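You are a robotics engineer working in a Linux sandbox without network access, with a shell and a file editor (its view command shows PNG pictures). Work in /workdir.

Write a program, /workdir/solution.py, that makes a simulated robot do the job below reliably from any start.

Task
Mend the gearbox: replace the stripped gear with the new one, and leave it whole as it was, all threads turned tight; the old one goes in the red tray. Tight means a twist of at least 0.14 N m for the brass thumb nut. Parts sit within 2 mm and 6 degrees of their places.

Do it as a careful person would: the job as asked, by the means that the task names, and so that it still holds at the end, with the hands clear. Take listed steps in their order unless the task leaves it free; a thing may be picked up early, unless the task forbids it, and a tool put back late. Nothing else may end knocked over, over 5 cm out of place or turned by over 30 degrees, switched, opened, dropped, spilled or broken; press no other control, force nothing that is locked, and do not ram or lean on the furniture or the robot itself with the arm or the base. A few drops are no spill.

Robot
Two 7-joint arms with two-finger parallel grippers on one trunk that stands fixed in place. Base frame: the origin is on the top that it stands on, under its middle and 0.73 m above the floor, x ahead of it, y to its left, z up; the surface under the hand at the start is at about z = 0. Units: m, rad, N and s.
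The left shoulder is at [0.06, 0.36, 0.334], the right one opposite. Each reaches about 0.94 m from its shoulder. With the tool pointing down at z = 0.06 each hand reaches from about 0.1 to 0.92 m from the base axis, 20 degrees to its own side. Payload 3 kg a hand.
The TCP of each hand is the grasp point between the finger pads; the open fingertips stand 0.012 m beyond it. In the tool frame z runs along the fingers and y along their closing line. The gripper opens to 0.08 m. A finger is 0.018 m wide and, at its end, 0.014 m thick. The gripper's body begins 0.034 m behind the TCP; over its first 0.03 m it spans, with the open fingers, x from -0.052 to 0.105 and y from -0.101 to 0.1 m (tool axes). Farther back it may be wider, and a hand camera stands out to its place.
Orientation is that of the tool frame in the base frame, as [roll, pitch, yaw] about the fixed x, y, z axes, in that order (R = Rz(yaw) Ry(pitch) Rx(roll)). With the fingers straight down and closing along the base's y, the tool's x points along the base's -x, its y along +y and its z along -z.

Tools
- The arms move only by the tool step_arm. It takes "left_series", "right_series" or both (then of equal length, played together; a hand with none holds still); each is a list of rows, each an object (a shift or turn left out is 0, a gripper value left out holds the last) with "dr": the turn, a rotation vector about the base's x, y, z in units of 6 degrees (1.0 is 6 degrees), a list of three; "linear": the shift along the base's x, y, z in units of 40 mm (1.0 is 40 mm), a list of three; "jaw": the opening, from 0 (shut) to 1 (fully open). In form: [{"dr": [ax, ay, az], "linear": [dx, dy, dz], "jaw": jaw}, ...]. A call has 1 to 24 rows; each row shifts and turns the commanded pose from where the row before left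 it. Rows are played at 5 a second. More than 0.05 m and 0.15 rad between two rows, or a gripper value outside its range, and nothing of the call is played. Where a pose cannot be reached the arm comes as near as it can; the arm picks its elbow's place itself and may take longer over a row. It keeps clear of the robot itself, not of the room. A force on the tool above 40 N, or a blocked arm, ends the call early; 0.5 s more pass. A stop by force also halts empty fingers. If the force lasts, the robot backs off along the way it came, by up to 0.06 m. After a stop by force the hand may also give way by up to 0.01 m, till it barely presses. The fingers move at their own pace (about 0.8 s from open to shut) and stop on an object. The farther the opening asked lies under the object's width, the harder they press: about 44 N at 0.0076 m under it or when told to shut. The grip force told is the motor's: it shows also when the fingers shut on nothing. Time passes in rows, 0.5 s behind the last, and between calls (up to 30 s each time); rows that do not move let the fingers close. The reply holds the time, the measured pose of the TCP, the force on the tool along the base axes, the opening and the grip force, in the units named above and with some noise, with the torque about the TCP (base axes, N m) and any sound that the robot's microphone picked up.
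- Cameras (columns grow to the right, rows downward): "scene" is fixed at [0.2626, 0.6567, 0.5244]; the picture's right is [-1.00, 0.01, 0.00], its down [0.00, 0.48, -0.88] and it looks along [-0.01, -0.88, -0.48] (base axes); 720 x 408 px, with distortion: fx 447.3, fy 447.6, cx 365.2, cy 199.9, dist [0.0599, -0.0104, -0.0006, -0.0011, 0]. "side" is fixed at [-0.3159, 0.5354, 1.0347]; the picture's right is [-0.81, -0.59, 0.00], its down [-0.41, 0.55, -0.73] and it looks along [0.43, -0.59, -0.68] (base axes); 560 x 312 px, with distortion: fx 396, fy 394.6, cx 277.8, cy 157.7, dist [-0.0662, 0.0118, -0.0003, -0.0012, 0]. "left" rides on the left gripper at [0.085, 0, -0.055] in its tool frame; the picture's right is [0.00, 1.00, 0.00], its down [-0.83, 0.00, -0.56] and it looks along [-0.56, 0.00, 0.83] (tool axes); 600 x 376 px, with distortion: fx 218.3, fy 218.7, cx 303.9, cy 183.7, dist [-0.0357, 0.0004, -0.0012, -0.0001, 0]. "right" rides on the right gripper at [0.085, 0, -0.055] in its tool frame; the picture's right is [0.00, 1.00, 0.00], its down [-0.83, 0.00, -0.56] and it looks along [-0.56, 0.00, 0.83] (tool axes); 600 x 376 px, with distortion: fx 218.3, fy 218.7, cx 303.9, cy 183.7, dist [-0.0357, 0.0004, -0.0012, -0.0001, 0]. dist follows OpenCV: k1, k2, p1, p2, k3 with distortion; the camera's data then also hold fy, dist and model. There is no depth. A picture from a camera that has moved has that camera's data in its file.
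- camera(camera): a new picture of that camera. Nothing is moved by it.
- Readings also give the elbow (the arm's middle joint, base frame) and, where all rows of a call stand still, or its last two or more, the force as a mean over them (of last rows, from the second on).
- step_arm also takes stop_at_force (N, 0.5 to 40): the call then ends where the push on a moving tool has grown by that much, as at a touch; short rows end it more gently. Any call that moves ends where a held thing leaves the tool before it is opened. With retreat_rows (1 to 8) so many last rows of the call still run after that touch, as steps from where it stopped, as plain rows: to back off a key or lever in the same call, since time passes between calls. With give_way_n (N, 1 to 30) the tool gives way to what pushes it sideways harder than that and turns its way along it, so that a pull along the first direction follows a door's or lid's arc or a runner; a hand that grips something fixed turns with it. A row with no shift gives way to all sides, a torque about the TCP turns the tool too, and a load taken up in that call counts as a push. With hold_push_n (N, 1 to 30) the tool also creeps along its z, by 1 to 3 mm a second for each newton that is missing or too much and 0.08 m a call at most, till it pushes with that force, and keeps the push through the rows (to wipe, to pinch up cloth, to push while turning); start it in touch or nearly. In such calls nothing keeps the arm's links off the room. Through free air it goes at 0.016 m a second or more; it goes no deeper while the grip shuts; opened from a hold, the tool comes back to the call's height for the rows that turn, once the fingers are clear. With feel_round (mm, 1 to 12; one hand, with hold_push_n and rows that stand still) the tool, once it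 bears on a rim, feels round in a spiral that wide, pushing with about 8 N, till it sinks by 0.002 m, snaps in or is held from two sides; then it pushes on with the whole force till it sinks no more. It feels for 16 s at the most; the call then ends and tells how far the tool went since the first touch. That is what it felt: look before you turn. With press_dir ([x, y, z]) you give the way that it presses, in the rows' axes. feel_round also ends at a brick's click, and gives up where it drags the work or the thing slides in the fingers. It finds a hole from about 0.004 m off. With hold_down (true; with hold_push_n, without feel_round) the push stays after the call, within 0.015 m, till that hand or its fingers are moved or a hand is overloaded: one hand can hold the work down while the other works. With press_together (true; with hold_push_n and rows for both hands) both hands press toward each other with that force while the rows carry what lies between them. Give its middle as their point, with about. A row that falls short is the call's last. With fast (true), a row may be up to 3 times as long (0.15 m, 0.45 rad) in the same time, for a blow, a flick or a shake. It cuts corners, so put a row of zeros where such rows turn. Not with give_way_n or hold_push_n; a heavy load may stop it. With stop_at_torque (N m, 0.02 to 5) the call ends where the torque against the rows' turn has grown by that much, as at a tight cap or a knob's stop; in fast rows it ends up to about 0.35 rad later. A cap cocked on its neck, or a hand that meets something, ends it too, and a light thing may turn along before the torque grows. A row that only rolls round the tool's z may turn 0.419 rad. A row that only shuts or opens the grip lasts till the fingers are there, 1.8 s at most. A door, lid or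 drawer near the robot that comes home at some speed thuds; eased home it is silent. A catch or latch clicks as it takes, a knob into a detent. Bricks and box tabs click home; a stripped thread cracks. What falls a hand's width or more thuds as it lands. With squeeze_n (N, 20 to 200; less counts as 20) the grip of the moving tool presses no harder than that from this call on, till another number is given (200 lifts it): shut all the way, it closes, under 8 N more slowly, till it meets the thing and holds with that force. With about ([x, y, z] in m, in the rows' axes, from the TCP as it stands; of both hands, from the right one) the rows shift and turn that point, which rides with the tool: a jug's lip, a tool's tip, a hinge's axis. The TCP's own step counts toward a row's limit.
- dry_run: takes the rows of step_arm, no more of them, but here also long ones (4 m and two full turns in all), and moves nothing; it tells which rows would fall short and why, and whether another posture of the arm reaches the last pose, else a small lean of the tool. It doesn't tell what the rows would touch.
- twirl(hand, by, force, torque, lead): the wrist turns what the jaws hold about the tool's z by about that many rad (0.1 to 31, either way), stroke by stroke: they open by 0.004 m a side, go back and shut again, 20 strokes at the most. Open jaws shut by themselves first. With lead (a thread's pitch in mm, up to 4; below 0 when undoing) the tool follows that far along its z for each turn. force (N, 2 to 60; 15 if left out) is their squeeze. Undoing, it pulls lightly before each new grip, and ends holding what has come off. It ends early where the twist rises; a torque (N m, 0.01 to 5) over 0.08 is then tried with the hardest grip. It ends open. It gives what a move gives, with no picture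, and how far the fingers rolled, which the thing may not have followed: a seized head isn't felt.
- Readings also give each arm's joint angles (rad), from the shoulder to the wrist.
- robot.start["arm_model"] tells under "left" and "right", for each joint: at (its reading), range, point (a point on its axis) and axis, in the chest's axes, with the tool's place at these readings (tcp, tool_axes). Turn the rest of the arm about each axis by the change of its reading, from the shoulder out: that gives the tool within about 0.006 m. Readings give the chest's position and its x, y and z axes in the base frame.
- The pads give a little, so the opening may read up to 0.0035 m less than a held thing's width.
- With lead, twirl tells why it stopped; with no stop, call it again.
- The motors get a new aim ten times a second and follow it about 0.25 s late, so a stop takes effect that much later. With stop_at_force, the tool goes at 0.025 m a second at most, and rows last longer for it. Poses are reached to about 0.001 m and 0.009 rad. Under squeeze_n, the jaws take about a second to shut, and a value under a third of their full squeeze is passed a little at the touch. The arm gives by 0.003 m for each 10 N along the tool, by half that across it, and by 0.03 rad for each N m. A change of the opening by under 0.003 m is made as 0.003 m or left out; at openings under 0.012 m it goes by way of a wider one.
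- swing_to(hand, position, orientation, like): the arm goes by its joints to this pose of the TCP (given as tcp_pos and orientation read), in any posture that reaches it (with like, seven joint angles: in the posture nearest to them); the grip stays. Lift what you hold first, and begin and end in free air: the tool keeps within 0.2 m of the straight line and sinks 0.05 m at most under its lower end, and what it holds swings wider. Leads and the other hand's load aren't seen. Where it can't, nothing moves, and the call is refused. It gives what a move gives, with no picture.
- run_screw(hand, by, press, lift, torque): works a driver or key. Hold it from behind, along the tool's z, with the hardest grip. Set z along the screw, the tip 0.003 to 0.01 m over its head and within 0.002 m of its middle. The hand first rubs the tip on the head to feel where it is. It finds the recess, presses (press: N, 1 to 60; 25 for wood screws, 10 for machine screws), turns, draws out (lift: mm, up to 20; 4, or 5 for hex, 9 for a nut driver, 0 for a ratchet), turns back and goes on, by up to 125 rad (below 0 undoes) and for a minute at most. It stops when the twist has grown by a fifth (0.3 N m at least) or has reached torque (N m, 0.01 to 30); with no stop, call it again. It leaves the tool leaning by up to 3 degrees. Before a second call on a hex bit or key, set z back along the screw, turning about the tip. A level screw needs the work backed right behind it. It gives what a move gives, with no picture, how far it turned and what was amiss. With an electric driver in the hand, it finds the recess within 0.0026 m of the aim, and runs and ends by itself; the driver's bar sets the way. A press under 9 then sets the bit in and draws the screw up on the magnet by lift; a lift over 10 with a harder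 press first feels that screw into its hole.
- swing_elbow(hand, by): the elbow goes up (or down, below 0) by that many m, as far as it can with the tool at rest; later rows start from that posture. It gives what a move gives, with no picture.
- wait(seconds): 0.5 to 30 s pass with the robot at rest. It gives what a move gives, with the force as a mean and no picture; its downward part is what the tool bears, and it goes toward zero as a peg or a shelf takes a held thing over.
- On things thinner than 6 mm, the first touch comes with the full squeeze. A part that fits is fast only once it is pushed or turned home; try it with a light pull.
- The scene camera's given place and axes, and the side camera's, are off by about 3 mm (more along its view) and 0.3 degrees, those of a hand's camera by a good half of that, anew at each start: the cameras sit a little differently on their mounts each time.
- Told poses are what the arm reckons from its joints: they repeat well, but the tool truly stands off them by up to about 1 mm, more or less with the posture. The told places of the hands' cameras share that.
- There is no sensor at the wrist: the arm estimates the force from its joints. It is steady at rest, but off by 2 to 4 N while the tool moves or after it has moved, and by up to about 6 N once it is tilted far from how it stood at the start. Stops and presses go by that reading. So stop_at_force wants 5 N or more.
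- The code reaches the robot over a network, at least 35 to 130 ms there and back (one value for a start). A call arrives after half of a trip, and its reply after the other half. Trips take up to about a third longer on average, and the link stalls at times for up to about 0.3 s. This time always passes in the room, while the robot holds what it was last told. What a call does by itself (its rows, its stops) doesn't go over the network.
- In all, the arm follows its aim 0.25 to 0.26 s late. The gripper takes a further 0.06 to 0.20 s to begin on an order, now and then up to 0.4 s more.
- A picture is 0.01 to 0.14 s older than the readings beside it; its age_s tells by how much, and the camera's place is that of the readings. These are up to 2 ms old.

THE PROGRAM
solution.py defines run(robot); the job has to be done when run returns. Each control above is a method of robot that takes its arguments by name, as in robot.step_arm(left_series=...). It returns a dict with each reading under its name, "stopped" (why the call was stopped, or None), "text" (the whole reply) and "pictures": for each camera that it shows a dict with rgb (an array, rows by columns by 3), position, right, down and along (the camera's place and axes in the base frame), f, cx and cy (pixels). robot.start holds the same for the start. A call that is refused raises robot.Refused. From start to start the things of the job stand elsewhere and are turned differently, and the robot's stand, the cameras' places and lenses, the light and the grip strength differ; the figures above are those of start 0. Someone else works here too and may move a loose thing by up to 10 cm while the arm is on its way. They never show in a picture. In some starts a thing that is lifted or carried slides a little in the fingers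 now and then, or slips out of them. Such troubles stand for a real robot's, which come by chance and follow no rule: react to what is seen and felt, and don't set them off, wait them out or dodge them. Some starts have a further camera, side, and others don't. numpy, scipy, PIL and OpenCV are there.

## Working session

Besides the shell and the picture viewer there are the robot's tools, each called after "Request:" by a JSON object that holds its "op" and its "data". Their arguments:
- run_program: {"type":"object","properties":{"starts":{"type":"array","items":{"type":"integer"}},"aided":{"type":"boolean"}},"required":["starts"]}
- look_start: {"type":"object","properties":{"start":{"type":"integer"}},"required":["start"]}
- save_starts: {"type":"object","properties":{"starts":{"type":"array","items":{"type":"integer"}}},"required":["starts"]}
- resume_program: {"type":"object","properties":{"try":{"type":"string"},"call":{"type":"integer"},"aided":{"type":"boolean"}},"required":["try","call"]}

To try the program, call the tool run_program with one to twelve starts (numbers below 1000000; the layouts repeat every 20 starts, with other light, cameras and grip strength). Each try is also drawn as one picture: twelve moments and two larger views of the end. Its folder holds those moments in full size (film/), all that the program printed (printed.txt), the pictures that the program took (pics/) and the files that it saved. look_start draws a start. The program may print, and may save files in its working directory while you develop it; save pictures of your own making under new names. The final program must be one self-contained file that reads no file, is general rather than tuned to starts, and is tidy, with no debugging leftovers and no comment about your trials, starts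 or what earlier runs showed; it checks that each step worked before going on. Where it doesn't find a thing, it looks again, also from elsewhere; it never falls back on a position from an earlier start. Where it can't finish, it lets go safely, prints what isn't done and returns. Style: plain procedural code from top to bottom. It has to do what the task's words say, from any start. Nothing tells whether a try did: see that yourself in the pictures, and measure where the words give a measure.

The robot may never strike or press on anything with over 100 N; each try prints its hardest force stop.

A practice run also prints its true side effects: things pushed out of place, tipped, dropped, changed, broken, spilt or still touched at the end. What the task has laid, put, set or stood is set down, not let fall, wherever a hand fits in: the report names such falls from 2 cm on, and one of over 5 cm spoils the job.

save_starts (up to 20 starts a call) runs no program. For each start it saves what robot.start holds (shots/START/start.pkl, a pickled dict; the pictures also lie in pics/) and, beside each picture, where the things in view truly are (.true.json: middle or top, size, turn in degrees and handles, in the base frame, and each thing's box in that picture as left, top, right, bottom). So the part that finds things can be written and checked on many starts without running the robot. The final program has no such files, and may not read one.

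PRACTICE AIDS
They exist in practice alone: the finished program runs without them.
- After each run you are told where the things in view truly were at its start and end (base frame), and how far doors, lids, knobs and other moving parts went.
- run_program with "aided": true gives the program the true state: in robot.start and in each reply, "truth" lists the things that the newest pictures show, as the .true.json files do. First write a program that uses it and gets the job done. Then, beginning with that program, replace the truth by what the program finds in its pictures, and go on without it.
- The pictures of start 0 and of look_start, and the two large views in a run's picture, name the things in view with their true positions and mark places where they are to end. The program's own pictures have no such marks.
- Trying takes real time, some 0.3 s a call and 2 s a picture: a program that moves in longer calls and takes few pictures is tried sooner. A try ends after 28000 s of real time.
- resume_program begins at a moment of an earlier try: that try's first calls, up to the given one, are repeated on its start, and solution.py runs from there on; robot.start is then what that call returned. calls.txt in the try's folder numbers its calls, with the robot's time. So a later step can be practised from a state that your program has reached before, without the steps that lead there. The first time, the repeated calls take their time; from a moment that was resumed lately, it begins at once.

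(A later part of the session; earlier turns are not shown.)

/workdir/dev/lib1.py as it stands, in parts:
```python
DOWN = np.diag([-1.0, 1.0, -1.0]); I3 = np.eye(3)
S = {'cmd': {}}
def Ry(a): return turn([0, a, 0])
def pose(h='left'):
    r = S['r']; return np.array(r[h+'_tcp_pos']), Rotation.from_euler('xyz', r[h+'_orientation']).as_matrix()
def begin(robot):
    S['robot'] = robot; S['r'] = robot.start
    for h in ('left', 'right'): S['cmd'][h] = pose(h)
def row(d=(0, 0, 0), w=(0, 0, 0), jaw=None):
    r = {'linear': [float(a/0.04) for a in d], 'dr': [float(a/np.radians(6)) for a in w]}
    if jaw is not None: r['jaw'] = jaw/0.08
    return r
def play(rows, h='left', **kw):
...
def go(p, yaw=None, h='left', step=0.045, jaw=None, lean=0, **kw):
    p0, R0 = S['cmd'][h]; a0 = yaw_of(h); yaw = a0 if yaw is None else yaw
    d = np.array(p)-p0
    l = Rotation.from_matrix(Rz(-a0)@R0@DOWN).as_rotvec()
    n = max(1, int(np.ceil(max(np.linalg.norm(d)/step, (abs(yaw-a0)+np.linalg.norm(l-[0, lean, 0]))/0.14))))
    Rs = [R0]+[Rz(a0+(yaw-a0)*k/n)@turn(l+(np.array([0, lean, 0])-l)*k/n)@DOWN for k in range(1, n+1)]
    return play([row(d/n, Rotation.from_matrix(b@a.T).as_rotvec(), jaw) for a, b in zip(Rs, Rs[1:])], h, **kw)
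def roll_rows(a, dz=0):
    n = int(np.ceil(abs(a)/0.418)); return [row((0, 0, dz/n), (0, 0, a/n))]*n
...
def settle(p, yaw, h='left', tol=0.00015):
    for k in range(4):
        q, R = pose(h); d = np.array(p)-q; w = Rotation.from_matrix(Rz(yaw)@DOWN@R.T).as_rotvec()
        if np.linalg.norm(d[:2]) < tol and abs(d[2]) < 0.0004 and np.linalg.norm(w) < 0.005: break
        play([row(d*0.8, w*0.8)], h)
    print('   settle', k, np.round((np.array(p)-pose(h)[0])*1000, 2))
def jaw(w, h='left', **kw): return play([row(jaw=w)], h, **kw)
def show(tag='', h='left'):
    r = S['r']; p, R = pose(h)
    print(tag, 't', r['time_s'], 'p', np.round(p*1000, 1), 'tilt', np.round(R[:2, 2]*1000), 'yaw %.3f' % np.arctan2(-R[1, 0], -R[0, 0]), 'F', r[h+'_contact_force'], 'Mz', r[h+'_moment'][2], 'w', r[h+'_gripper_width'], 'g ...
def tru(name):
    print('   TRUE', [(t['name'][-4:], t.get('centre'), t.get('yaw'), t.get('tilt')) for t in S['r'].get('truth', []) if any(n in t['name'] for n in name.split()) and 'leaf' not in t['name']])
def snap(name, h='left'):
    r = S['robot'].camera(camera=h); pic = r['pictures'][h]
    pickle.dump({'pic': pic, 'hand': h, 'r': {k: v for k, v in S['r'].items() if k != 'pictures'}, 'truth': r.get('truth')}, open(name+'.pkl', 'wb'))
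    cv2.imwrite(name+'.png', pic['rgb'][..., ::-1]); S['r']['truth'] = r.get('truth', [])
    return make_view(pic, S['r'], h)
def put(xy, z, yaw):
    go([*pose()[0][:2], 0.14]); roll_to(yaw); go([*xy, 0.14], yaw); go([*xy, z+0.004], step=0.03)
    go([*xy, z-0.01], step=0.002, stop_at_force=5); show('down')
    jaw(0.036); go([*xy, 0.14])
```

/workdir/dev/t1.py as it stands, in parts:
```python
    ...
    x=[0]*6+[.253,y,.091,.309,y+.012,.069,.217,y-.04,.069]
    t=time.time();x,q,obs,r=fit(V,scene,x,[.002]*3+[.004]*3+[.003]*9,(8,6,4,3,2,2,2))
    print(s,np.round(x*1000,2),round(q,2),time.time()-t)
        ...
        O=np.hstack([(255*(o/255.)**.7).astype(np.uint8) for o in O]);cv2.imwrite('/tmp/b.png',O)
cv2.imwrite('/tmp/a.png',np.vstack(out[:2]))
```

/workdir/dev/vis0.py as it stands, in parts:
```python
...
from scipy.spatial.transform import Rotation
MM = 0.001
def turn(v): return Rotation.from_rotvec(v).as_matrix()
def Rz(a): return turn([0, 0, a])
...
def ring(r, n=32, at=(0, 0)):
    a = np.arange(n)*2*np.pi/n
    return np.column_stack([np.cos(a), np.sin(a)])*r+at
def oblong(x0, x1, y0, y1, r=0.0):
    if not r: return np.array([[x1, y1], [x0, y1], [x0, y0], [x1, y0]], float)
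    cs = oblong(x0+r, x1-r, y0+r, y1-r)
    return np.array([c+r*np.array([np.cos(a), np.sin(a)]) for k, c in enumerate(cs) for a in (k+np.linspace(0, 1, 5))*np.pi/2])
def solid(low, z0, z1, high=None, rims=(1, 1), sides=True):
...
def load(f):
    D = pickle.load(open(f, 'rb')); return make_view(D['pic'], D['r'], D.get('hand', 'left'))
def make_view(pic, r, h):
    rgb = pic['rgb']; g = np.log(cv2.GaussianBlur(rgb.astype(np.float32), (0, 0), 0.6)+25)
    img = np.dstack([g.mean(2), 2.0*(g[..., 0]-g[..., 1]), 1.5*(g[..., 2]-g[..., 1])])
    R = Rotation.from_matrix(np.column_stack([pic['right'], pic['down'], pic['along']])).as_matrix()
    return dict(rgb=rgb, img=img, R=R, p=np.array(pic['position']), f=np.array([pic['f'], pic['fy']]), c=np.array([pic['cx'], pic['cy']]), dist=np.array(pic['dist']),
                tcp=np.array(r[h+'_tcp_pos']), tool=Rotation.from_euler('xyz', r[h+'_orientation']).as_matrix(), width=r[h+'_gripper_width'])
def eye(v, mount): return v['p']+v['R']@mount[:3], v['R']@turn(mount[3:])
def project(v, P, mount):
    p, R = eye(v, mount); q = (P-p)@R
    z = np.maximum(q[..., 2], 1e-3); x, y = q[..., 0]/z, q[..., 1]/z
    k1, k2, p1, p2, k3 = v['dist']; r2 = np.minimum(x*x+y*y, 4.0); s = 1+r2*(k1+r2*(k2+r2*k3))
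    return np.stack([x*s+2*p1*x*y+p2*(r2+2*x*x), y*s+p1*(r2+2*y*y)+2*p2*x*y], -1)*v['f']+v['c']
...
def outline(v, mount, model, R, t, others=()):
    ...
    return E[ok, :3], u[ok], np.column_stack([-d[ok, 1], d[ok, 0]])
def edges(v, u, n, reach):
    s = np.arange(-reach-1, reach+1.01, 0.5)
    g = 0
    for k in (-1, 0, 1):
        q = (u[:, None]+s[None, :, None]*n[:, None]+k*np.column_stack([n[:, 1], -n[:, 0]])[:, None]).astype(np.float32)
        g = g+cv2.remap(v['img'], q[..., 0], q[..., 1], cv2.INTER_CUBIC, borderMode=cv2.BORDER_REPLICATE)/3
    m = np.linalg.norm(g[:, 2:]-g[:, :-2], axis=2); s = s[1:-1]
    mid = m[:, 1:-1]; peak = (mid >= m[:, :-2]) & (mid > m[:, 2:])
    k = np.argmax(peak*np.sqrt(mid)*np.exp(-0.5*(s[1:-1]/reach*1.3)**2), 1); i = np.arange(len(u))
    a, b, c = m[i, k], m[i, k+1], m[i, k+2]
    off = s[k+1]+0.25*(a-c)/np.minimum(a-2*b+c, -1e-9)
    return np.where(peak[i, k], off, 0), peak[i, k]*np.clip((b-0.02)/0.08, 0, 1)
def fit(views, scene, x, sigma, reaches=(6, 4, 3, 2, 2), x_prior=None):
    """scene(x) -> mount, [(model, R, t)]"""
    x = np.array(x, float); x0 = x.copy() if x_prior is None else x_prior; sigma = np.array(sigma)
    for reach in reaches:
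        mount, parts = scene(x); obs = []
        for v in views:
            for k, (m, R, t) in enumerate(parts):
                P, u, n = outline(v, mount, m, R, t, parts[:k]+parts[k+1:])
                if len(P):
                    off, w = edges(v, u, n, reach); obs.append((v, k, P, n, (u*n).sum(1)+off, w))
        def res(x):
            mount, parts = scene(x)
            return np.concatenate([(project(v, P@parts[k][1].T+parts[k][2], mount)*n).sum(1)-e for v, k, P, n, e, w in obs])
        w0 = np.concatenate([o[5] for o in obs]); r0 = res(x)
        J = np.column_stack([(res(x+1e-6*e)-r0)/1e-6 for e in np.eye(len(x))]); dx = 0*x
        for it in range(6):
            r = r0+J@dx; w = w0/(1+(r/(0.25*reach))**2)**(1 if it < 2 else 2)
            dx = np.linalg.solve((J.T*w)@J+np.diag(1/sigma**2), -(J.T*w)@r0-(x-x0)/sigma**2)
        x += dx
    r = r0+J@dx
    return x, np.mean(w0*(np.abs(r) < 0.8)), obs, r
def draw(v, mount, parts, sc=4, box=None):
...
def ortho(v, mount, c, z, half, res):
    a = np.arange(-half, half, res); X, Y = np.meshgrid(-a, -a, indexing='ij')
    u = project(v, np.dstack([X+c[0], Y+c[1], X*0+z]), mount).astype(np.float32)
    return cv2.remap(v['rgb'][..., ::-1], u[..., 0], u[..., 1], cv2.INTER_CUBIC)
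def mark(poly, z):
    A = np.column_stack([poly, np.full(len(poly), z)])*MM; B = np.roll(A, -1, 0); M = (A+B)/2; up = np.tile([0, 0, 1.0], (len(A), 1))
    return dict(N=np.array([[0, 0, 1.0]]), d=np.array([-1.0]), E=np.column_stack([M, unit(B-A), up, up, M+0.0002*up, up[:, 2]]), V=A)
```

```bash
cd /workdir; cat > dev/t2.py <<'E'
import sys; sys.path.insert(0,'dev')
from vis0 import *
d='runs/009_start0/'; m=np.array([0.2, 1.5, -4.78, -3.27, -0.64, -0.51])*1e-3
K=np.array([.25322,-.10213])
def grid(o,res,half):
    o=(255*(o/255.)**.7).astype(np.uint8)
    for k in range(-int(half*100),int(half*100)+1):
        c=int(round((half-k*.01)/res))
        for j in range(-int(half*100),int(half*100)+1): cv2.circle(o,(c,int(round((half-j*.01)/res))),1,(0,0,255),-1)
        if k%2==0: cv2.putText(o,str(k*10),(c-10,12),0,.4,(0,0,0),1);cv2.putText(o,str(k*10),(0,c+4),0,.4,(0,0,0),1)
    return o
a=grid(ortho(load(d+'top.pkl'),m,K,.066,.07,.0002),.0002,.07)
b=grid(ortho(load(d+'lidtop.pkl'),m,[.2191,-.2355],.012,.07,.0002),.0002,.07)
def cr(f,P,h=58,sc=3):
    v=load(d+f+'.pkl');c=np.clip(project(v,np.array(P),m),h,np.array([600,376])-h).astype(int)
    i=v['rgb'][c[1]-h:c[1]+h,c[0]-h:c[0]+h,::-1][::-1,::-1];i=cv2.resize(i,(350,350),interpolation=cv2.INTER_CUBIC);return (255*(i/255.)**.7).astype(np.uint8)
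r=np.hstack([cr('o0',[*K,.07]),cr('o4',[*K,.07]),cr('p0',[.225,-.24,.015]),cr('n0s7',[.217,-.143,.075],45)])
cv2.imwrite('/tmp/a.png',np.vstack([np.hstack([a,b])[:700,:1400],r]))
E
python3 dev/t2.py
```

```text
(no output)
```

View /tmp/a.png

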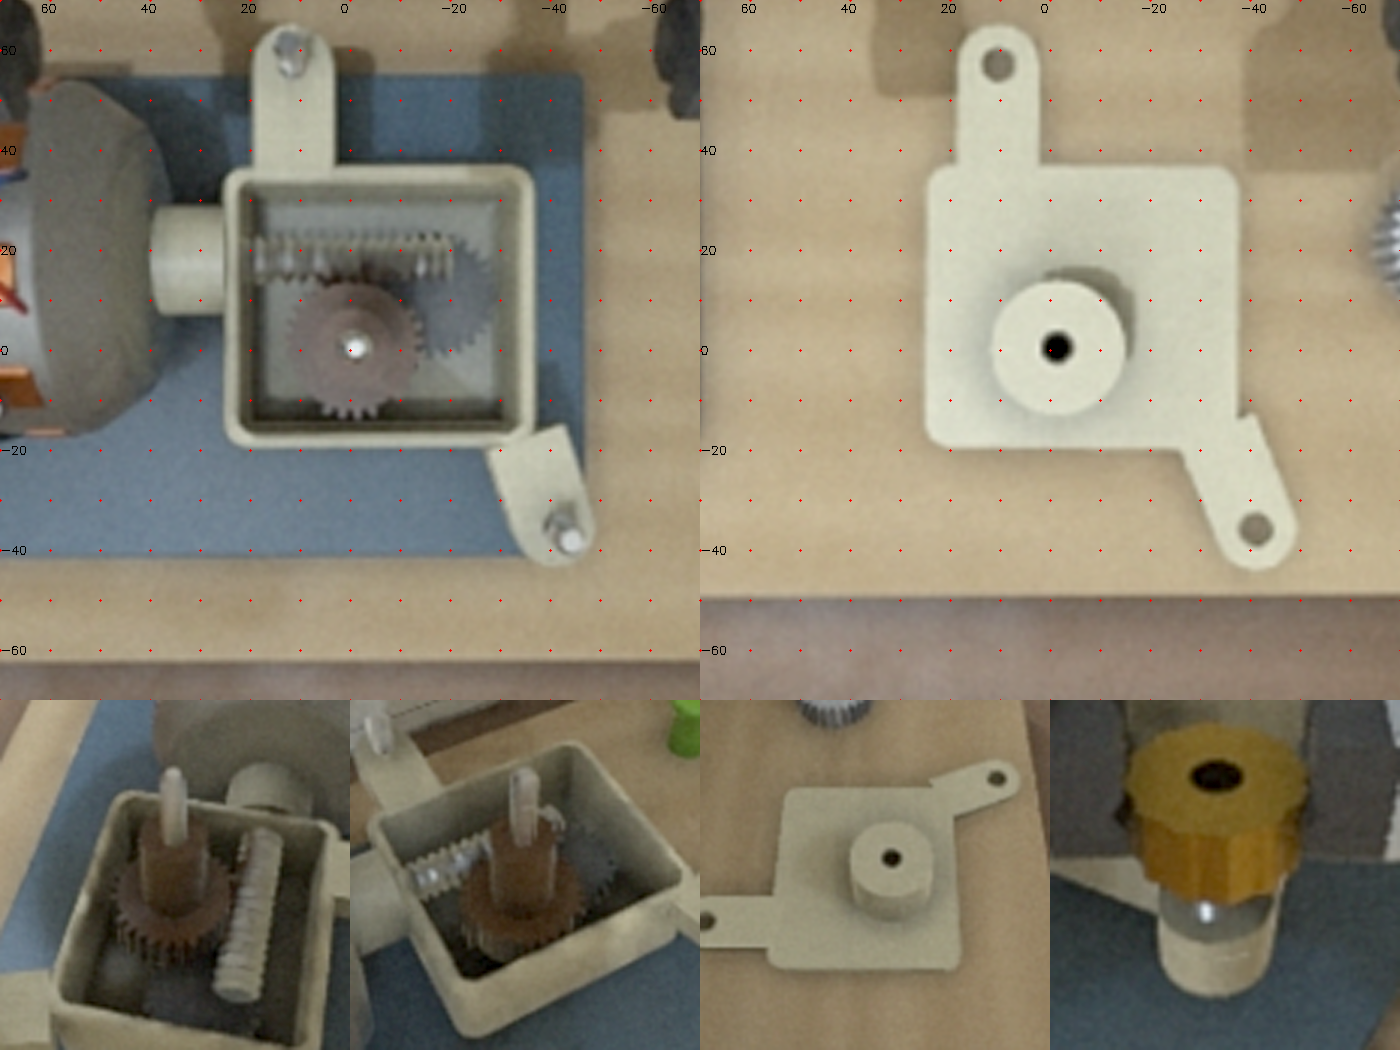

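```bash
cd /workdir; cat > dev/t3.py <<'E'
import sys; sys.path.insert(0,'dev')
from vis0 import *
import vis0
np.set_printoptions(suppress=True,linewidth=200)
def ear(c,ang,L,r):
    a=np.linspace(-np.pi/2,np.pi/2,11); P=np.vstack([np.column_stack([np.cos(a),np.sin(a)])*r,[[-L,r],[-L,-r]]])
    return P@Rz(ang)[:2,:2].T+c
D=dict(px0=-55.5,px1=69.5,py0=-60,pz=15,bx0=-19.5,bx1=36.5,by0=-36,by1=26,br=4,bz=44,ez=60,n1x=56,n1y=12,n2x=-36,n2y=-40,er=8,ea=200.,eL=18.5,wall=3,sr=2.5,sz=100,tr=3,tz=78,
 boss=12,bossz=21,lt=3,eh=3.3,sh=2.9,nr=10.7,nz0=2.5,nz1=14,nh=3,kr=7.5,kc=10.5,k0=20,k1=24,gr=13,gz=10,hr=6.75,hz=32,gh=2.75,kz=91)
def models(D):
    g=type('G',(),D); ears=[ear([g.n1x,g.n1y],0,22,g.er),ear([g.n2x,g.n2y],np.radians(g.ea),g.eL,g.er)]; body=oblong(g.bx0,g.bx1,g.by0,g.by1,g.br)
    base=[solid(oblong(g.px0,g.px1,g.py0,140),9,g.pz),solid(body,g.bz,66)]+[solid(e,g.ez,66) for e in ears]+[solid(oblong(-30,62,38,150),20,105,rims=(0,0),sides=0)]
    inner=[mark(np.vstack([np.linspace(a,b,12,endpoint=False) for a,b in zip(*(lambda P:(P,np.roll(P,-1,0)))(oblong(g.bx0+g.wall,g.bx1-g.wall,g.by0+g.wall,g.by1-g.wall)))]),66)]
    sp=[solid(ring(g.sr,12),86,g.sz,rims=(0,2))]; st=[solid(ring(g.tr,12,c),69,g.tz,rims=(0,2)) for c in([g.n1x,g.n1y],[g.n2x,g.n2y])]
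    lid=[solid(body,0,g.lt)]+[solid(e,0,g.lt) for e in ears]+[solid(ring(g.boss),g.lt,g.bossz,rims=(0,1))]
    holes=[mark(ring(g.eh,12,c),g.lt) for c in([g.n1x,g.n1y],[g.n2x,g.n2y])]+[mark(ring(g.sh,12),g.bossz)]
    return dict(base=base,open=base+inner+sp+st,lid=lid,lidh=lid+holes,nut=[solid(ring(g.nr),g.nz0,g.nz1),mark(ring(g.nh,12),g.nz1)],
      knob=[solid(ring(g.kr),0,19,rims=(1,0)),solid(ring(g.kc),g.k0,g.k1,rims=(2,2))],gear=[solid(ring(g.gr),0,g.gz),solid(ring(g.hr,24),g.gz,g.hz,rims=(0,1)),mark(ring(g.gh,12),g.hz)])
keys=list(D)
def outline_idx(v,mount,model,R,t,others):
    P,u,n=outline(v,mount,model,R,t,others); A=np.vstack([s['E'][:,:3] for s in model])
    return np.array([np.argmin(((A-p)**2).sum(1)) for p in P],int),u,n
runs={'008_start0':(-.103,(.239,-.315)),'008_start6':(.047,(.298,-.208)),'008_start9':(-.053,(.227,-.273)),'009_start0':(-.103,(.239,-.315))}
X={};VS=[]
for r,(y,G) in runs.items():
    X[r]=np.array([0,0,0,0,0,0,.253,y,0,*G,.219,-.2355,0,0,0,0,0])
    if r[:3]=='008': VS+=[(r,load(f'runs/{r}/c{k:02d}.pkl'),'all') for k in range(11)]+[(r,load(f'runs/{r}/g{k:02d}.pkl'),'gear') for k in range(3)]+[(r,load(f'runs/{r}/over.pkl'),'all')]
    else:
        VS+=[(r,load(f'runs/{r}/c{k}.pkl'),'all') for k in range(6)]+[(r,load(f'runs/{r}/{k}.pkl'),'open') for k in 'o0 o1 o2 o3 o4 o5 top'.split()]+[(r,load(f'runs/{r}/{k}.pkl'),'lid') for k in 'p0 p1 p2 p3 lidtop'.split()]
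X['009_start0'][:6]=np.array([0.2, 1.5, -4.78, -3.27, -0.64, -0.51])*1e-3
def parts(x,kind,M,D):
    R=Rz(x[8]);t=np.r_[x[6:8],x[14]]; at=lambda a,b,z:t+R@np.array([a,b,z])*MM
    if kind=='all': return [(M['base'],R,t),(M['lid'],R,at(0,0,66)),(M['knob'],R,at(0,0,D['kz'])),(M['nut'],R,at(D['n1x'],D['n1y'],69)),(M['nut'],R,at(D['n2x'],D['n2y'],69))]
    if kind=='open': return [(M['open'],Rz(x[17]),np.r_[x[6:8]+x[15:17],x[14]])]
    if kind=='lid': return [(M['lidh'],Rz(x[13]),np.r_[x[11:13],.009+x[14]])]
    if kind=='gear': return [(M['gear'],np.eye(3),np.r_[x[9:11],.009+x[14]])]
nx=18; sig=np.r_[[.002]*3,[.004]*3,.003,.003,.03,.003,.003,.003,.003,.05,.0007,.001,.001,.01]
X0={r:x.copy() for r,x in X.items()};D0=dict(D);rn=list(runs)
for it,reach in enumerate((8,6,4,4,3,3,2,2,2)):
    M=models(D);obs=[]
    for r,v,kind in VS:
        ps=parts(X[r],kind,M,D)
        for k,(m,R,t) in enumerate(ps):
            i,u,n=outline_idx(v,X[r][:6],m,R,t,ps[:k]+ps[k+1:])
            if len(i): off,w=edges(v,u,n,reach);obs.append((r,v,kind,k,i,n,(u*n).sum(1)+off,w))
    def res(X,M,D):
        out=[]
        for r,v,kind,k,i,n,e,w in obs:
            m,R,t=parts(X[r],kind,M,D)[k];P=np.vstack([s['E'][:,:3] for s in m])[i]
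            out.append((project(v,P@R.T+t,X[r][:6])*n).sum(1)-e)
        return np.concatenate(out)
    r0=res(X,M,D);w0=np.concatenate([o[-1] for o in obs]);J=[]
    for r in rn:
        for j in range(nx): Y=dict(X);Y[r]=X[r]+1e-6*np.eye(nx)[j];J.append((res(Y,M,D)-r0)/1e-6)
    for k in keys:
        E=dict(D);E[k]+=1e-4;M2=models(E)
        same=all(sum(len(s['E']) for s in M[a])==sum(len(s['E']) for s in M2[a]) for a in M)
        J.append((res(X,M2,E)-r0)/1e-4 if it>1 and same else 0*r0)
    J=np.array(J).T;sg=np.r_[np.tile(sig,4),[0.01 if k in('lt','nz1','hz','bossz') else 1.0 for k in keys]];cur=np.r_[np.concatenate([X[r]-X0[r] for r in rn]),[D[k]-D0[k] for k in keys]];dx=0*sg
    for j in range(6):
        rr=r0+J@dx;w=w0/(1+(rr/(.25*reach))**2)**(1 if j<2 else 2);dx=np.linalg.solve((J.T*w)@J+np.diag(1/sg**2),-(J.T*w)@r0-cur/sg**2)
    for a,r in enumerate(rn): X[r]=X[r]+dx[a*nx:(a+1)*nx]
    for a,k in enumerate(keys): D[k]+=dx[4*nx+a]
print({k:round(float(v),2) for k,v in D.items()}, np.median(abs(rr[w0>.5])))
for r in rn: print(r,np.round(X[r]*1000,2))
M=models(D);o=[]
for j,P,h in((3,None,110),(46+8-3,None,110),(46+13-1,[.225,-.24,.015],110),(15+12,[.298,-.208,.025],37)):
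    r,v,kind=VS[j];o.append(cv2.resize(draw(v,X[r][:6],parts(X[r],kind,M,D),6 if h<50 else 3,(P or [*X[r][6:8],.06],h)),(480,480),interpolation=cv2.INTER_AREA))
cv2.imwrite('/tmp/a.png',np.hstack(o))
E
time python3 dev/t3.py
```

```text
{'px0': -54.94, 'px1': 70.08, 'py0': -59.97, 'pz': 15.11, 'bx0': -20.26, 'bx1': 36.24, 'by0': -36.28, 'by1': 26.17, 'br': 4.88, 'bz': 42.93, 'ez': 58.12, 'n1x': 56.21, 'n1y': 11.95, 'n2x': -35.88, 'n2y': -40.05, 'er': 8.1, 'ea': 201.5, 'eL': 19.74, 'wall': 3.21, 'sr': 2.73, 'sz': 99.42, 'tr': 2.98, 'tz': 78.0, 'boss': 12.03, 'bossz': 21.0, 'lt': 3.0, 'eh': 3.09, 'sh': 2.3, 'nr': 10.55, 'nz0': 4.13, 'nz1': 14.0, 'nh': 2.64, 'kr': 7.33, 'kc': 10.01, 'k0': 22.06, 'k1': 25.14, 'gr': 14.4, 'gz': 10.57, 'hr': 7.15, 'hz': 32.0, 'gh': 2.02, 'kz': 90.14} 0.3091658493632201
008_start0 [  -0.48    1.42   -3.68   -0.43    3.9    -0.25  252.82 -102.45    3.8   238.95 -314.59  219.   -235.5     0.     -0.44    0.      0.      0.  ]
008_start6 [  -1.23    3.43   -1.21   -2.6     0.89    0.09  252.28   47.05   -3.54  297.45 -208.1   219.   -235.5     0.     -0.53    0.      0.      0.  ]
008_start9 [   0.67   -0.79   -2.23    0.56    0.36   -0.99  253.87  -53.23   -2.55  228.27 -273.43  219.   -235.5     0.     -0.35    0.      0.      0.  ]
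009_start0 [  -0.41    1.31   -3.44   -0.16    4.18   -3.1   252.89 -102.3     6.32  239.   -315.    218.85 -236.34   -4.47   -0.76    0.37   -0.23    5.98]
real	0m54.814s
user	0m56.293s
sys	0m0.911s
```

View /tmp/a.png

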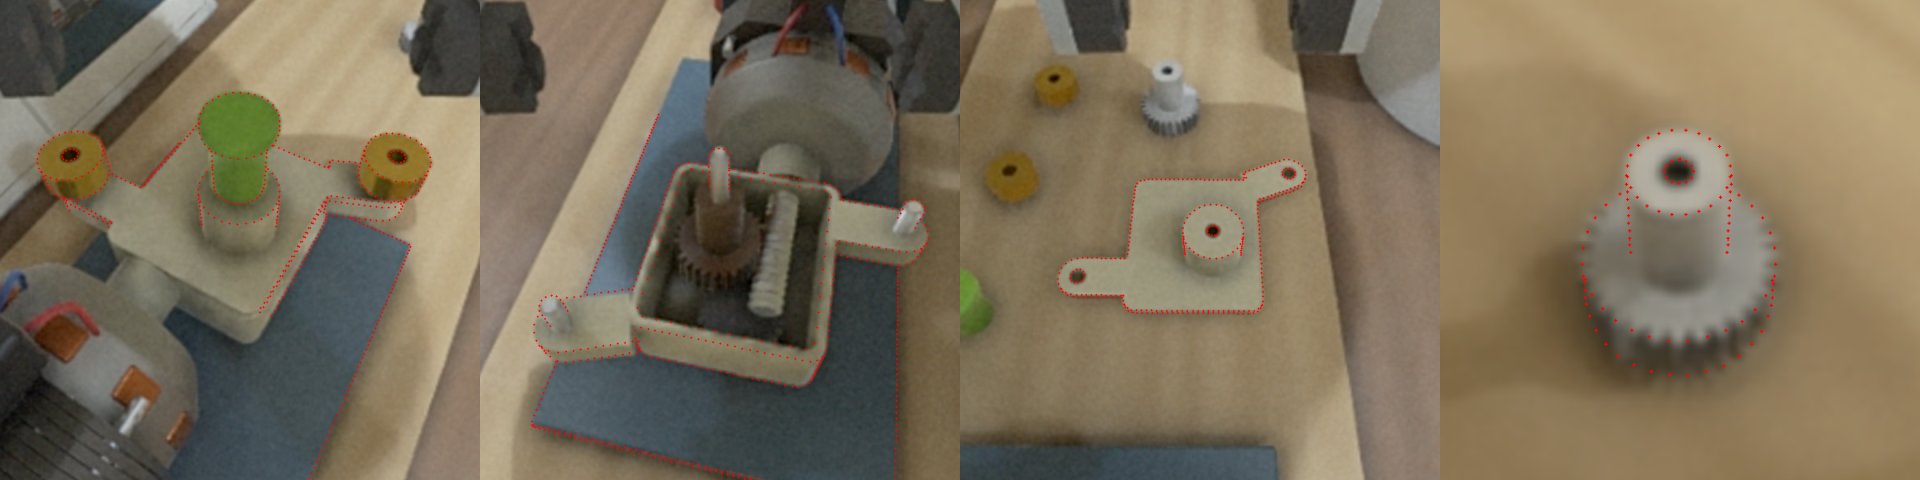

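```bash
cd /workdir; python3 - <<'E'
import re
s=open('dev/vis0.py').read()
a=s.index('def edges(');b=s.index('def fit(')
s=s[:a]+'''import os
GAM=float(os.environ.get('GAM',2.2))
def edges(v, u, n, reach):
    s = np.arange(-reach-3, reach+3.01, 0.5)
    g = 0
    for k in (-1, 0, 1):
        q = (u[:, None]+s[None, :, None]*n[:, None]+k*np.column_stack([n[:, 1], -n[:, 0]])[:, None]).astype(np.float32)
        g = g+cv2.remap(v['img'], q[..., 0], q[..., 1], cv2.INTER_CUBIC, borderMode=cv2.BORDER_REPLICATE)/3
    level = uniform_filter1d(g, 15, axis=1, mode='nearest')+0.01
    d = g[:, 2:]-g[:, :-2]; s = s[1:-1]; i = np.arange(len(u))
    size = lambda d: np.sqrt(d.mean(-1)**2+(2*(d[..., 0]-d[..., 1]))**2+(1.5*(d[..., 2]-d[..., 1]))**2)/GAM
    m = size(d/level[:, 1:-1]); mid = m[:, 4:-4]
    peak = (mid >= m[:, 3:-5]) & (mid > m[:, 5:-3])
    k = np.argmax(peak*np.sqrt(mid)*np.exp(-0.5*(s[4:-4]/reach*1.3)**2), 1); good = peak[i, k]; k = k+4
    m = size(d/level[i, k+1][:, None])
    k = k+np.argmax([m[i, k+j] for j in range(-2, 3)], 0)-2
    a, b, c = m[i, k-1], m[i, k], m[i, k+1]
    off = s[k]+np.clip(0.25*(a-c)/np.minimum(a-2*b+c, -1e-9), -0.5, 0.5)
    return np.where(good, off, 0), good*np.clip((b-0.02)/0.08, 0, 1)
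'''+s[b:]
s=s.replace("""g = np.log(cv2.GaussianBlur(rgb.astype(np.float32), (0, 0), 0.6)+25)
    img = np.dstack([g.mean(2), 2.0*(g[..., 0]-g[..., 1]), 1.5*(g[..., 2]-g[..., 1])])""","img = cv2.GaussianBlur((rgb.astype(np.float32)/255)**GAM, (0, 0), 0.6)")
s=s.replace("MM = 0.001","from scipy.ndimage import uniform_filter1d\nMM = 0.001")
open('dev/vis0.py','w').write(s)
s=open('dev/t3.py').read()
s=s.replace("px0=-55.5,px1=69.5","px0=-55,px1=70").replace("bx0=-19.5,bx1=36.5","bx0=-20,bx1=36").replace("br=4,bz=44,ez=60","br=5,bz=43,ez=58").replace("ea=200.,eL=18.5","ea=201.8,eL=20").replace("nz0=2.5","nz0=4").replace("k0=20,k1=24","k0=21,k1=24").replace("(8,6,4,4,3,3,2,2,2)","(8,6,4,3,2,2,2)")
s=s.replace("[solid(oblong(-30,62,38,150),20,105,rims=(0,0),sides=0)]","[solid(oblong(-14,46,38,56),20,88,rims=(0,0),sides=0),solid(oblong(-30,62,56,150),20,100,rims=(0,0),sides=0),solid(oblong(4,28,60,150),100,112,rims=(0,0),sides=0)]")
open('dev/t3.py','w').write(s)
E
(GAM=1.0 python3 dev/t3.py > /tmp/g1 &  GAM=2.2 python3 dev/t3.py > /tmp/g2; wait); cat /tmp/g1 /tmp/g2
```

```text
{'px0': -55.06, 'px1': 70.1, 'py0': -59.99, 'pz': 15.49, 'bx0': -20.07, 'bx1': 36.09, 'by0': -36.09, 'by1': 26.02, 'br': 4.86, 'bz': 43.0, 'ez': 58.28, 'n1x': 56.04, 'n1y': 11.99, 'n2x': -35.89, 'n2y': -40.0, 'er': 8.02, 'ea': 201.82, 'eL': 21.47, 'wall': 2.88, 'sr': 2.63, 'sz': 99.43, 'tr': 2.96, 'tz': 78.0, 'boss': 12.02, 'bossz': 21.0, 'lt': 3.0, 'eh': 3.32, 'sh': 2.8, 'nr': 10.58, 'nz0': 3.88, 'nz1': 14.0, 'nh': 3.28, 'kr': 7.37, 'kc': 10.12, 'k0': 21.76, 'k1': 24.77, 'gr': 14.23, 'gz': 10.86, 'hr': 7.0, 'hz': 32.0, 'gh': 2.47, 'kz': 90.44} 0.26635228684099954
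008_start0 [  -0.61    1.53   -3.47    0.31    4.68   -0.37  252.78 -102.47    4.57  239.   -314.52  219.   -235.5     0.     -0.41    0.      0.      0.  ]
008_start6 [  -1.32    3.42   -1.08   -2.47    1.59   -0.37  252.27   47.     -2.96  297.49 -208.08  219.   -235.5     0.     -0.57    0.      0.      0.  ]
008_start9 [   0.59   -0.62   -2.1     1.32    0.84   -1.31  253.87  -53.25   -2.15  228.31 -273.3   219.   -235.5     0.     -0.23    0.      0.      0.  ]
009_start0 [  -0.49    1.42   -3.32    0.44    4.66   -3.43  252.85 -102.32    7.41  239.   -315.    218.86 -236.37   -4.03   -0.74    0.38   -0.22    6.15]
{'px0': -55.21, 'px1': 70.17, 'py0': -60.12, 'pz': 16.01, 'bx0': -19.93, 'bx1': 35.92, 'by0': -35.97, 'by1': 25.89, 'br': 4.79, 'bz': 43.0, 'ez': 58.48, 'n1x': 56.04, 'n1y': 11.97, 'n2x': -35.97, 'n2y': -40.02, 'er': 7.95, 'ea': 201.78, 'eL': 21.47, 'wall': 2.56, 'sr': 2.57, 'sz': 99.43, 'tr': 2.98, 'tz': 78.0, 'boss': 12.04, 'bossz': 21.0, 'lt': 3.0, 'eh': 3.54, 'sh': 3.14, 'nr': 10.7, 'nz0': 3.75, 'nz1': 14.0, 'nh': 3.4, 'kr': 7.82, 'kc': 10.27, 'k0': 21.27, 'k1': 24.19, 'gr': 13.8, 'gz': 11.11, 'hr': 6.88, 'hz': 32.0, 'gh': 2.8, 'kz': 91.04} 0.27553601888259416
008_start0 [  -0.55    1.54   -3.51    0.3     4.39    0.26  252.79 -102.47    4.29  238.99 -314.48  219.   -235.5     0.     -0.36    0.      0.      0.  ]
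008_start6 [  -1.38    3.28   -1.06   -3.09    2.     -0.61  252.27   46.97   -2.04  297.51 -208.13  219.   -235.5     0.     -0.65    0.      0.      0.  ]
008_start9 [   0.54   -0.58   -2.06    1.59    1.16   -1.75  253.9   -53.23   -1.65  228.34 -273.24  219.   -235.5     0.     -0.22    0.      0.      0.  ]
009_start0 [  -0.47    1.46   -3.39    0.72    4.57   -3.52  252.87 -102.36    8.1   239.   -315.    218.86 -236.36   -3.65   -0.75    0.38   -0.18    6.52]
```

```bash
cd /workdir; sed -i "s/^GAM=.*/GAM=1.5/" dev/vis0.py; cat > dev/mod.py <<'E'
def ear(c, ang, L, r=8):
    a = np.linspace(-np.pi/2, np.pi/2, 11); P = np.vstack([np.column_stack([np.cos(a), np.sin(a)])*r, [[-L, r], [-L, -r]]])
    return P@Rz(ang)[:2, :2].T+c
STUDS = np.array([[56., 12], [-36, -40]])
EARS = [ear(STUDS[0], 0, 22), ear(STUDS[1], np.radians(201.8), 21.5)]; BODY = oblong(-20, 36, -36, 26, 5)
blind = dict(rims=(0, 0), sides=0)
MOTOR = [solid(oblong(-14, 46, 38, 56), 20, 88, **blind), solid(oblong(-30, 62, 56, 150), 20, 100, **blind), solid(oblong(4, 28, 60, 150), 100, 112, **blind)]
BASE = [solid(oblong(-55.1, 70.1, -60, 140), 9, 15.7), solid(BODY, 43, 66)]+[solid(e, 58.3, 66) for e in EARS]+MOTOR
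PINS = [solid(ring(2.6, 12), 86, 99.4, rims=(0, 2))]+[solid(ring(3, 12, c), 69, 78, rims=(0, 2)) for c in STUDS]
LID = [solid(BODY, 0, 3)]+[solid(e, 0, 3) for e in EARS]+[solid(ring(12), 3, 21, rims=(0, 1))]
HOLES = [mark(ring(3.4, 12, c), 3) for c in STUDS]+[mark(ring(2.95, 12), 21)]
NUT = [solid(ring(10.65), 3.8, 14), mark(ring(3.35, 12), 14)]
KNOB = [solid(ring(7.6), 0, 21, rims=(1, 0)), solid(ring(10.2), 21.1, 24.1, rims=(2, 2))]
GEAR = [solid(ring(13.7), 0, 11), solid(ring(6.95, 24), 11, 32, rims=(0, 1)), mark(ring(2.65, 12), 32)]
def locate(V, mount, model, R, t, sigma, others=(), reaches=(6, 4, 3, 2, 2), A=np.eye(3)):
    def scene(x): return mount, [(model, turn(A@x[3:])@R, t+A@x[:3]), *others]
    x, q, obs, r = fit(V, scene, np.zeros(6), np.maximum(sigma, 1e-7), reaches)
    return scene(x)[1][0][1], scene(x)[1][0][2], q
FLAT = [.004, .004, .0005, 0, 0, 0]; FLATY = [.004, .004, .0005, 0, 0, .05]
E
cat > dev/e8.py <<'E'
def inhand(name, mount, model, R, t, yaw=0):
    v = snap(name); R2, t2, q = locate([v], mount, model, R, t, [.002, .001, .002, .01, .05, yaw], A=v['tool'])
    print('  inhand', name, np.round((t2-v['tcp'])@v['tool']*1000, 2), 'was', np.round((t-v['tcp'])@v['tool']*1000, 2), 'tilt', np.round(R2[:2, 2]*1000), 'q %.2f' % q)
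    return (t2-v['tcp'])
def run(robot):
    begin(robot); np.set_printoptions(suppress=True)
    mount = np.array([-0.48, 1.44, -3.35, 0.5, 4.6, -1.0])*1e-3
    K = np.array([.2532, -.1025])
    go([*K, 0.14], -2.3, jaw=0.03)
    v = snap('a0'); Rb, tb, q = locate([v], mount, BASE+PINS, I3, np.r_[K, 0], FLATY); print('box', np.round(tb*1000, 2), Rb[1, 0], q); K = tb[:2]
    go([*K, 0.081], step=0.02); jaw(0, squeeze_n=40); show('old'); go([*K, 0.14], step=0.006); show('up'); tru('gear'); snap('a1')
    put([0.325, -0.385], 0.039, -2.3)
    G = np.array([.2395, -.315]); go([*G, 0.14], -2.3); go([*G, 0.08], jaw=0.03)
    v = snap('a2'); R, t, q = locate([v], mount, GEAR, I3, np.r_[G, 0.009], FLAT); print('gear', np.round(t*1000, 2), q)
    go([*t[:2], 0.039], step=0.02); settle([*t[:2], 0.039], -2.3); o = t-pose()[0]; inhand('a3', mount, GEAR, I3, t)
    jaw(0); show('new'); go([*t[:2], 0.14]); go([*K, 0.14]); o = inhand('a4', mount, GEAR, I3, pose()[0]+o)
    v = snap('a5'); Rb, tb, q = locate([v], mount, BASE+PINS, Rb, tb, FLATY); print('box', np.round(tb*1000, 2), Rb[1, 0], q)
    for d in [(0, 0), (0.001, 0), (0.002, 0), (0, 0.002), (-0.003, 0), (0, 0)]:
        P = tb[:2]-o[:2]+d
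        go([*P, 0.134], step=0.01); settle([*P, 0.134], -2.3)
        go([*P, 0.115], step=0.002, stop_at_force=6); show(f'try {d}'); tru('gear')
        go([*P, 0.134], step=0.005)
    go([*P, 0.075], step=0.003, stop_at_force=6); show('seat'); tru('gear'); snap('a6')
    jaw(0.03); go([*P, 0.14]); tru('gear motor'); snap('a7')
E
cat dev/vis0.py dev/mod.py dev/lib1.py dev/e8.py > solution.py; tail -1 runs/009_start0/calls.txt
```

```text
195 246.6 s step_arm
```

Request:
{"op": "resume_program", "data": {"try": "009_start0", "call": 195, "aided": true}}

```text
start 0: the program ran to its end; ended at 328 s after 73 calls; force stops 0; side effects: none; picture: runs/010_start0/film.png
truly, at the start (base frame, m): gear middle [0.239, -0.315, 0.025], turned 171.0 degrees; gearbox lid middle [0.263, -0.114, 0.076], turned -90.0 degrees; brass thumb nut middle [0.309, -0.091, 0.076], turned -90.0 degrees; brass thumb nut middle [0.217, -0.143, 0.076], turned -90.0 degrees; swing knob middle [0.253, -0.103, 0.104], turned -90.0 degrees; scrap top [0.263, 0.152, 0.013], turned -90.0 degrees; gearbox leaflet middle [0.476, -0.083, 0.133], turned -90.0 degrees; yellow t-shirt middle [0.479, -0.503, 0.035], its own corners (two of the hem, then the upper outer ends) [[0.56, -0.507, 0.002], [0.484, -0.526, 0.001], [0.463, -0.405, 0.001], [0.54, -0.576, 0.003]], the middle of its top edge [0.388, -0.45, 0.002], 17% lying open; motor on its stand middle [0.26, -0.049, 0.061], turned -90.0 degrees
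truly, at the end (base frame, m): gear middle [0.208, -0.357, 0.025], turned -175.0 degrees; gearbox lid middle [0.229, -0.248, 0.02], turned -91.0 degrees; brass thumb nut middle [0.3, -0.329, 0.016], turned -158.0 degrees; brass thumb nut middle [0.31, -0.271, 0.016], turned 167.0 degrees; swing knob middle [0.316, -0.21, 0.022], turned -148.0 degrees; stripped gear middle [0.325, -0.385, 0.025], turned -88.0 degrees; scrap top [0.263, 0.152, 0.013], turned -90.0 degrees; motor on its stand middle [0.261, -0.049, 0.061], turned -90.0 degrees; repair board middle [0.264, -0.108, 0.005], turned -90.0 degrees; gearbox leaflet middle [0.476, -0.083, 0.133], turned -90.0 degrees; red tray middle [0.263, 0.152, 0.02], turned -90.0 degrees
 [7. 6.] q 0.23
new t 272.3 p [ 239.2 -314.6   38.4] tilt [-3. -1.] yaw -2.302 F [0.6, -0.5, 0.2] Mz 0.04 w 0.0 g 32.9
  inhand a4 [ 0.97 -0.06 30.21] was [-0.04 -0.16 29.4 ] tilt [2. 2.] q 0.15
box [ 253.08 -102.78   -0.41] 0.004109262557537624 0.80728453
   settle 3 [-0.07 -0.2  -0.9 ]
try (0, 0) t 281.8 p [ 251.7 -103.2  114.3] tilt [-3.  5.] yaw -2.302 F [0.6, -0.1, 1.3] Mz 0.26 w 0.0 g 33.0
   TRUE [('gear', [0.208, -0.357, 0.025], -175.0, 0), (' lid', [0.229, -0.248, 0.02], -91.0, 0), ('gear', [0.325, -0.385, 0.025], -88.0, 0)]
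   settle 3 [-0.07 -0.3  -0.3 ]
try (0.001, 0) t 289.9 p [ 252.9 -103.7  113.7] tilt [ 5. -4.] yaw -2.302 F [0.3, -1.0, 0.0] Mz 0.13 w 0.0 g 33.2
   TRUE [('gear', [0.208, -0.357, 0.025], -175.0, 0), (' lid', [0.229, -0.248, 0.02], -91.0, 0), ('gear', [0.325, -0.385, 0.025], -88.0, 0)]
   settle 3 [-0.37  0.   -0.4 ]
try (0.002, 0) t 298.0 p [ 254.3 -104.2  114. ] tilt [2. 2.] yaw -2.301 F [0.6, 0.3, 0.6] Mz 0.19 w 0.0 g 32.6
   TRUE [('gear', [0.208, -0.357, 0.025], -175.0, 0), (' lid', [0.229, -0.248, 0.02], -91.0, 0), ('gear', [0.325, -0.385, 0.025], -88.0, 0)]
   settle 3 [-0.27  0.7  -0.4 ]
try (0, 0.002) t 306.1 p [ 252.8 -101.8  114. ] tilt [ 4. -4.] yaw -2.301 F [0.2, -0.6, 1.6] Mz 0.31 w 0.0 g 32.1
   TRUE [('gear', [0.208, -0.357, 0.025], -175.0, 0), (' lid', [0.229, -0.248, 0.02], -91.0, 0), ('gear', [0.325, -0.385, 0.025], -88.0, 0)]
   settle 3 [ 0.13  0.1  -0.3 ]
try (-0.003, 0) t 314.5 p [ 249.7 -104.1  115.4] tilt [-1.  1.] yaw -2.301 F [0.9, 0.7, 0.8] Mz 0.22 w 0.0 g 32.9
   TRUE [('gear', [0.208, -0.357, 0.025], -175.0, 0), (' lid', [0.229, -0.248, 0.02], -91.0, 0), ('gear', [0.325, -0.385, 0.025], -88.0, 0)]
   settle 3 [ 0.73  0.6  -0.3 ]
try (0, 0) t 322.4 p [ 252.7 -104.2  115. ] tilt [ 4. -4.] yaw -2.299 F [0.3, -1.3, 1.0] Mz 0.12 w 0.0 g 33.4
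   TRUE [('gear', [0.208, -0.357, 0.025], -175.0, 0), (' lid', [0.229, -0.248, 0.02], -91.0, 0), ('gear', [0.325, -0.385, 0.025], -88.0, 0)]
   TEXT ['stopped in row 9 (left hand): the force on the tool changed by as much as was asked; the c']
seat t 326.2 p [ 252.8 -104.5  113.4] tilt [ 4. -4.] yaw -2.299 F [0.7, -0.5, 1.4] Mz 0.1 w 0.0 g 33.3
   TRUE [('gear', [0.208, -0.357, 0.025], -175.0, 0), (' lid', [0.229, -0.248, 0.02], -91.0, 0), ('gear', [0.325, -0.385, 0.025], -88.0, 0)]
   TRUE [('gear', [0.208, -0.357, 0.025], -175.0, 0), (' lid', [0.229, -0.248, 0.02], -91.0, 0), ('gear', [0.325, -0.385, 0.025], -88.0, 0), ('tand', [0.261, -0.049, 0.061], -90.0, 0)]
```

```bash
cd /workdir; d=$(ls -d runs/*_start* | tail -1); echo $d; head -c 3000 $d/printed.txt | cut -c1-190
```

```text
runs/010_start0
box [ 253.53 -102.63   -0.37] 0.005544625435089662 0.8054489
old t 252.9 p [ 253.5 -101.8   81. ] tilt [ 3. -4.] yaw -2.303 F [3.0, -1.9, 1.0] Mz 0.11 w 0.0132 g 44.1
up t 255.6 p [ 253.2 -101.7  139.2] tilt [ 3. -4.] yaw -2.303 F [0.9, -0.1, 0.6] Mz -0.11 w 0.0132 g 44.1
   TRUE [('gear', [0.24, -0.315, 0.025], 171.0, 0), (' lid', [0.229, -0.248, 0.02], -91.0, 0), ('gear', [0.253, -0.103, 0.125], -88.0, 0)]
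   TEXT ['stopped in row 5 (left hand): the force on the tool changed by as much as was asked; the c']
down t 261.5 p [ 325.7 -384.3   39.4] tilt [ 1. -4.] yaw -2.303 F [-0.2, -0.6, 0.6] Mz 0.16 w 0.0132 g 43.7
gear [ 239.29 -314.57    9.  ] 0.086993314
   settle 3 [-0.01  0.03  0.6 ]
  inhand a3 [-0.29  0.27 28.93] was [ 0.1   0.02 29.4 ] tilt [7. 6.] q 0.23
new t 272.3 p [ 239.2 -314.6   38.4] tilt [-3. -1.] yaw -2.302 F [0.6, -0.5, 0.2] Mz 0.04 w 0.0 g 32.9
  inhand a4 [ 0.97 -0.06 30.21] was [-0.04 -0.16 29.4 ] tilt [2. 2.] q 0.15
box [ 253.08 -102.78   -0.41] 0.004109262557537624 0.80728453
   settle 3 [-0.07 -0.2  -0.9 ]
try (0, 0) t 281.8 p [ 251.7 -103.2  114.3] tilt [-3.  5.] yaw -2.302 F [0.6, -0.1, 1.3] Mz 0.26 w 0.0 g 33.0
   TRUE [('gear', [0.208, -0.357, 0.025], -175.0, 0), (' lid', [0.229, -0.248, 0.02], -91.0, 0), ('gear', [0.325, -0.385, 0.025], -88.0, 0)]
   settle 3 [-0.07 -0.3  -0.3 ]
try (0.001, 0) t 289.9 p [ 252.9 -103.7  113.7] tilt [ 5. -4.] yaw -2.302 F [0.3, -1.0, 0.0] Mz 0.13 w 0.0 g 33.2
   TRUE [('gear', [0.208, -0.357, 0.025], -175.0, 0), (' lid', [0.229, -0.248, 0.02], -91.0, 0), ('gear', [0.325, -0.385, 0.025], -88.0, 0)]
   settle 3 [-0.37  0.   -0.4 ]
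try (0.002, 0) t 298.0 p [ 254.3 -104.2  114. ] tilt [2. 2.] yaw -2.301 F [0.6, 0.3, 0.6] Mz 0.19 w 0.0 g 32.6
   TRUE [('gear', [0.208, -0.357, 0.025], -175.0, 0), (' lid', [0.229, -0.248, 0.02], -91.0, 0), ('gear', [0.325, -0.385, 0.025], -88.0, 0)]
   settle 3 [-0.27  0.7  -0.4 ]
try (0, 0.002) t 306.1 p [ 252.8 -101.8  114. ] tilt [ 4. -4.] yaw -2.301 F [0.2, -0.6, 1.6] Mz 0.31 w 0.0 g 32.1
   TRUE [('gear', [0.208, -0.357, 0.025], -175.0, 0), (' lid', [0.229, -0.248, 0.02], -91.0, 0), ('gear', [0.325, -0.385, 0.025], -88.0, 0)]
   settle 3 [ 0.13  0.1  -0.3 ]
try (-0.003, 0) t 314.5 p [ 249.7 -104.1  115.4] tilt [-1.  1.] yaw -2.301 F [0.9, 0.7, 0.8] Mz 0.22 w 0.0 g 32.9
   TRUE [('gear', [0.208, -0.357, 0.025], -175.0, 0), (' lid', [0.229, -0.248, 0.02], -91.0, 0), ('gear', [0.325, -0.385, 0.025], -88.0, 0)]
   settle 3 [ 0.73  0.6  -0.3 ]
try (0, 0) t 322.4 p [ 252.7 -104.2  115. ] tilt [ 4. -4.] yaw -2.299 F [0.3, -1.3, 1.0] Mz 0.12 w 0.0 g 33.4
   TRUE [('gear', [0.208, -0.357, 0.025], -175.0, 0), (' lid', [0.229, -0.248, 0.02], -91.0, 0), ('gear', [0.325, -0.385, 0.025], -88.0, 0)]
   TEXT ['stopped in row 9 (left hand): the force on the tool changed by as much as was asked; the c']
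seat t 326.2 p [ 252.8 -104.5  113.4] tilt [ 4. -4.] yaw -2.299 F [0.7, -0.5, 1.4] Mz 0.1 w 0.0 g 33.3
   TRUE [('gear', [0.208, -0.357, 0.025], -175.0, 0), (' lid', [0.22
```

```bash
cd /workdir; cat > dev/e9.py <<'E'
def run(robot):
    begin(robot); np.set_printoptions(suppress=True, linewidth=200)
    go([0.33, -0.36, 0.60], 0, 'right'); go([0.33, -0.05, 0.36], 0); go([0.253, -0.103, 0.2], -2.3)
    def err():
        p, R = pose(); c, C = S['cmd']['left']
        return np.round((p-c)*1000, 1).tolist(), np.round(Rotation.from_matrix(R@C.T).as_rotvec()*1000).astype(int).tolist()
    print('start', err())
    for k in range(3): play([row()]); print('still', err())
    for ax in range(3):
        out = []
        for s in [1]*5+[-1]*7:
            play([row(np.eye(3)[ax]*0.0003*s)]); out.append(err()[0][ax])
        print('axis', ax, out)
    for k in range(6): play([row((0, 0, -0.004))]); print('down', err())
    for k in range(2): play([row((0, 0, 0.024))]); print('up', err()); play([row((0, 0, -0.004))]*6); print('down', err())
    for k in range(3): jaw(0.03); jaw(0.02); print('jaw', err())
    for k in range(4): play(roll_rows(2.0*(-1)**k)); print('roll', err())
    def dry(pts, R, h='left'):
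        p0, R0 = pose(h)
        rows = [{'dr': list(Rotation.from_matrix(R@R0.T).as_rotvec()/np.radians(6))}]; q = p0
        for p in pts:
            rows.append({'linear': list((np.array(p)-q)/0.04)}); q = np.array(p)
        t = robot.dry_run(**{h+'_series': rows})['text']
        return '.' if 'every' in t else 'M' if 'meet' in t else 'S' if 'stretch' in t else 'J'
    print('leans -.3 -.6 -.9 for yaws -90 -120 -150 -180 -210')
    for P in [(0.208, -0.357), (0.18, -0.36), (0.17, -0.30), (0.2, -0.41), (0.13, -0.24), (0.10, -0.2), (0.3, -0.42)]:
        print(P, [''.join(dry([np.array([*P, 0.036])+Rz(np.radians(a))@Ry(l)@[0, 0, 0.05], [*P, 0.036]], Rz(np.radians(a))@Ry(l)@DOWN) for l in (-0.3, -0.6, -0.9)) for a in (-90, -120, -150, -180, -210)])
E
cat dev/vis0.py dev/mod.py dev/lib1.py dev/e9.py > solution.py
```

```text
(no output)
```

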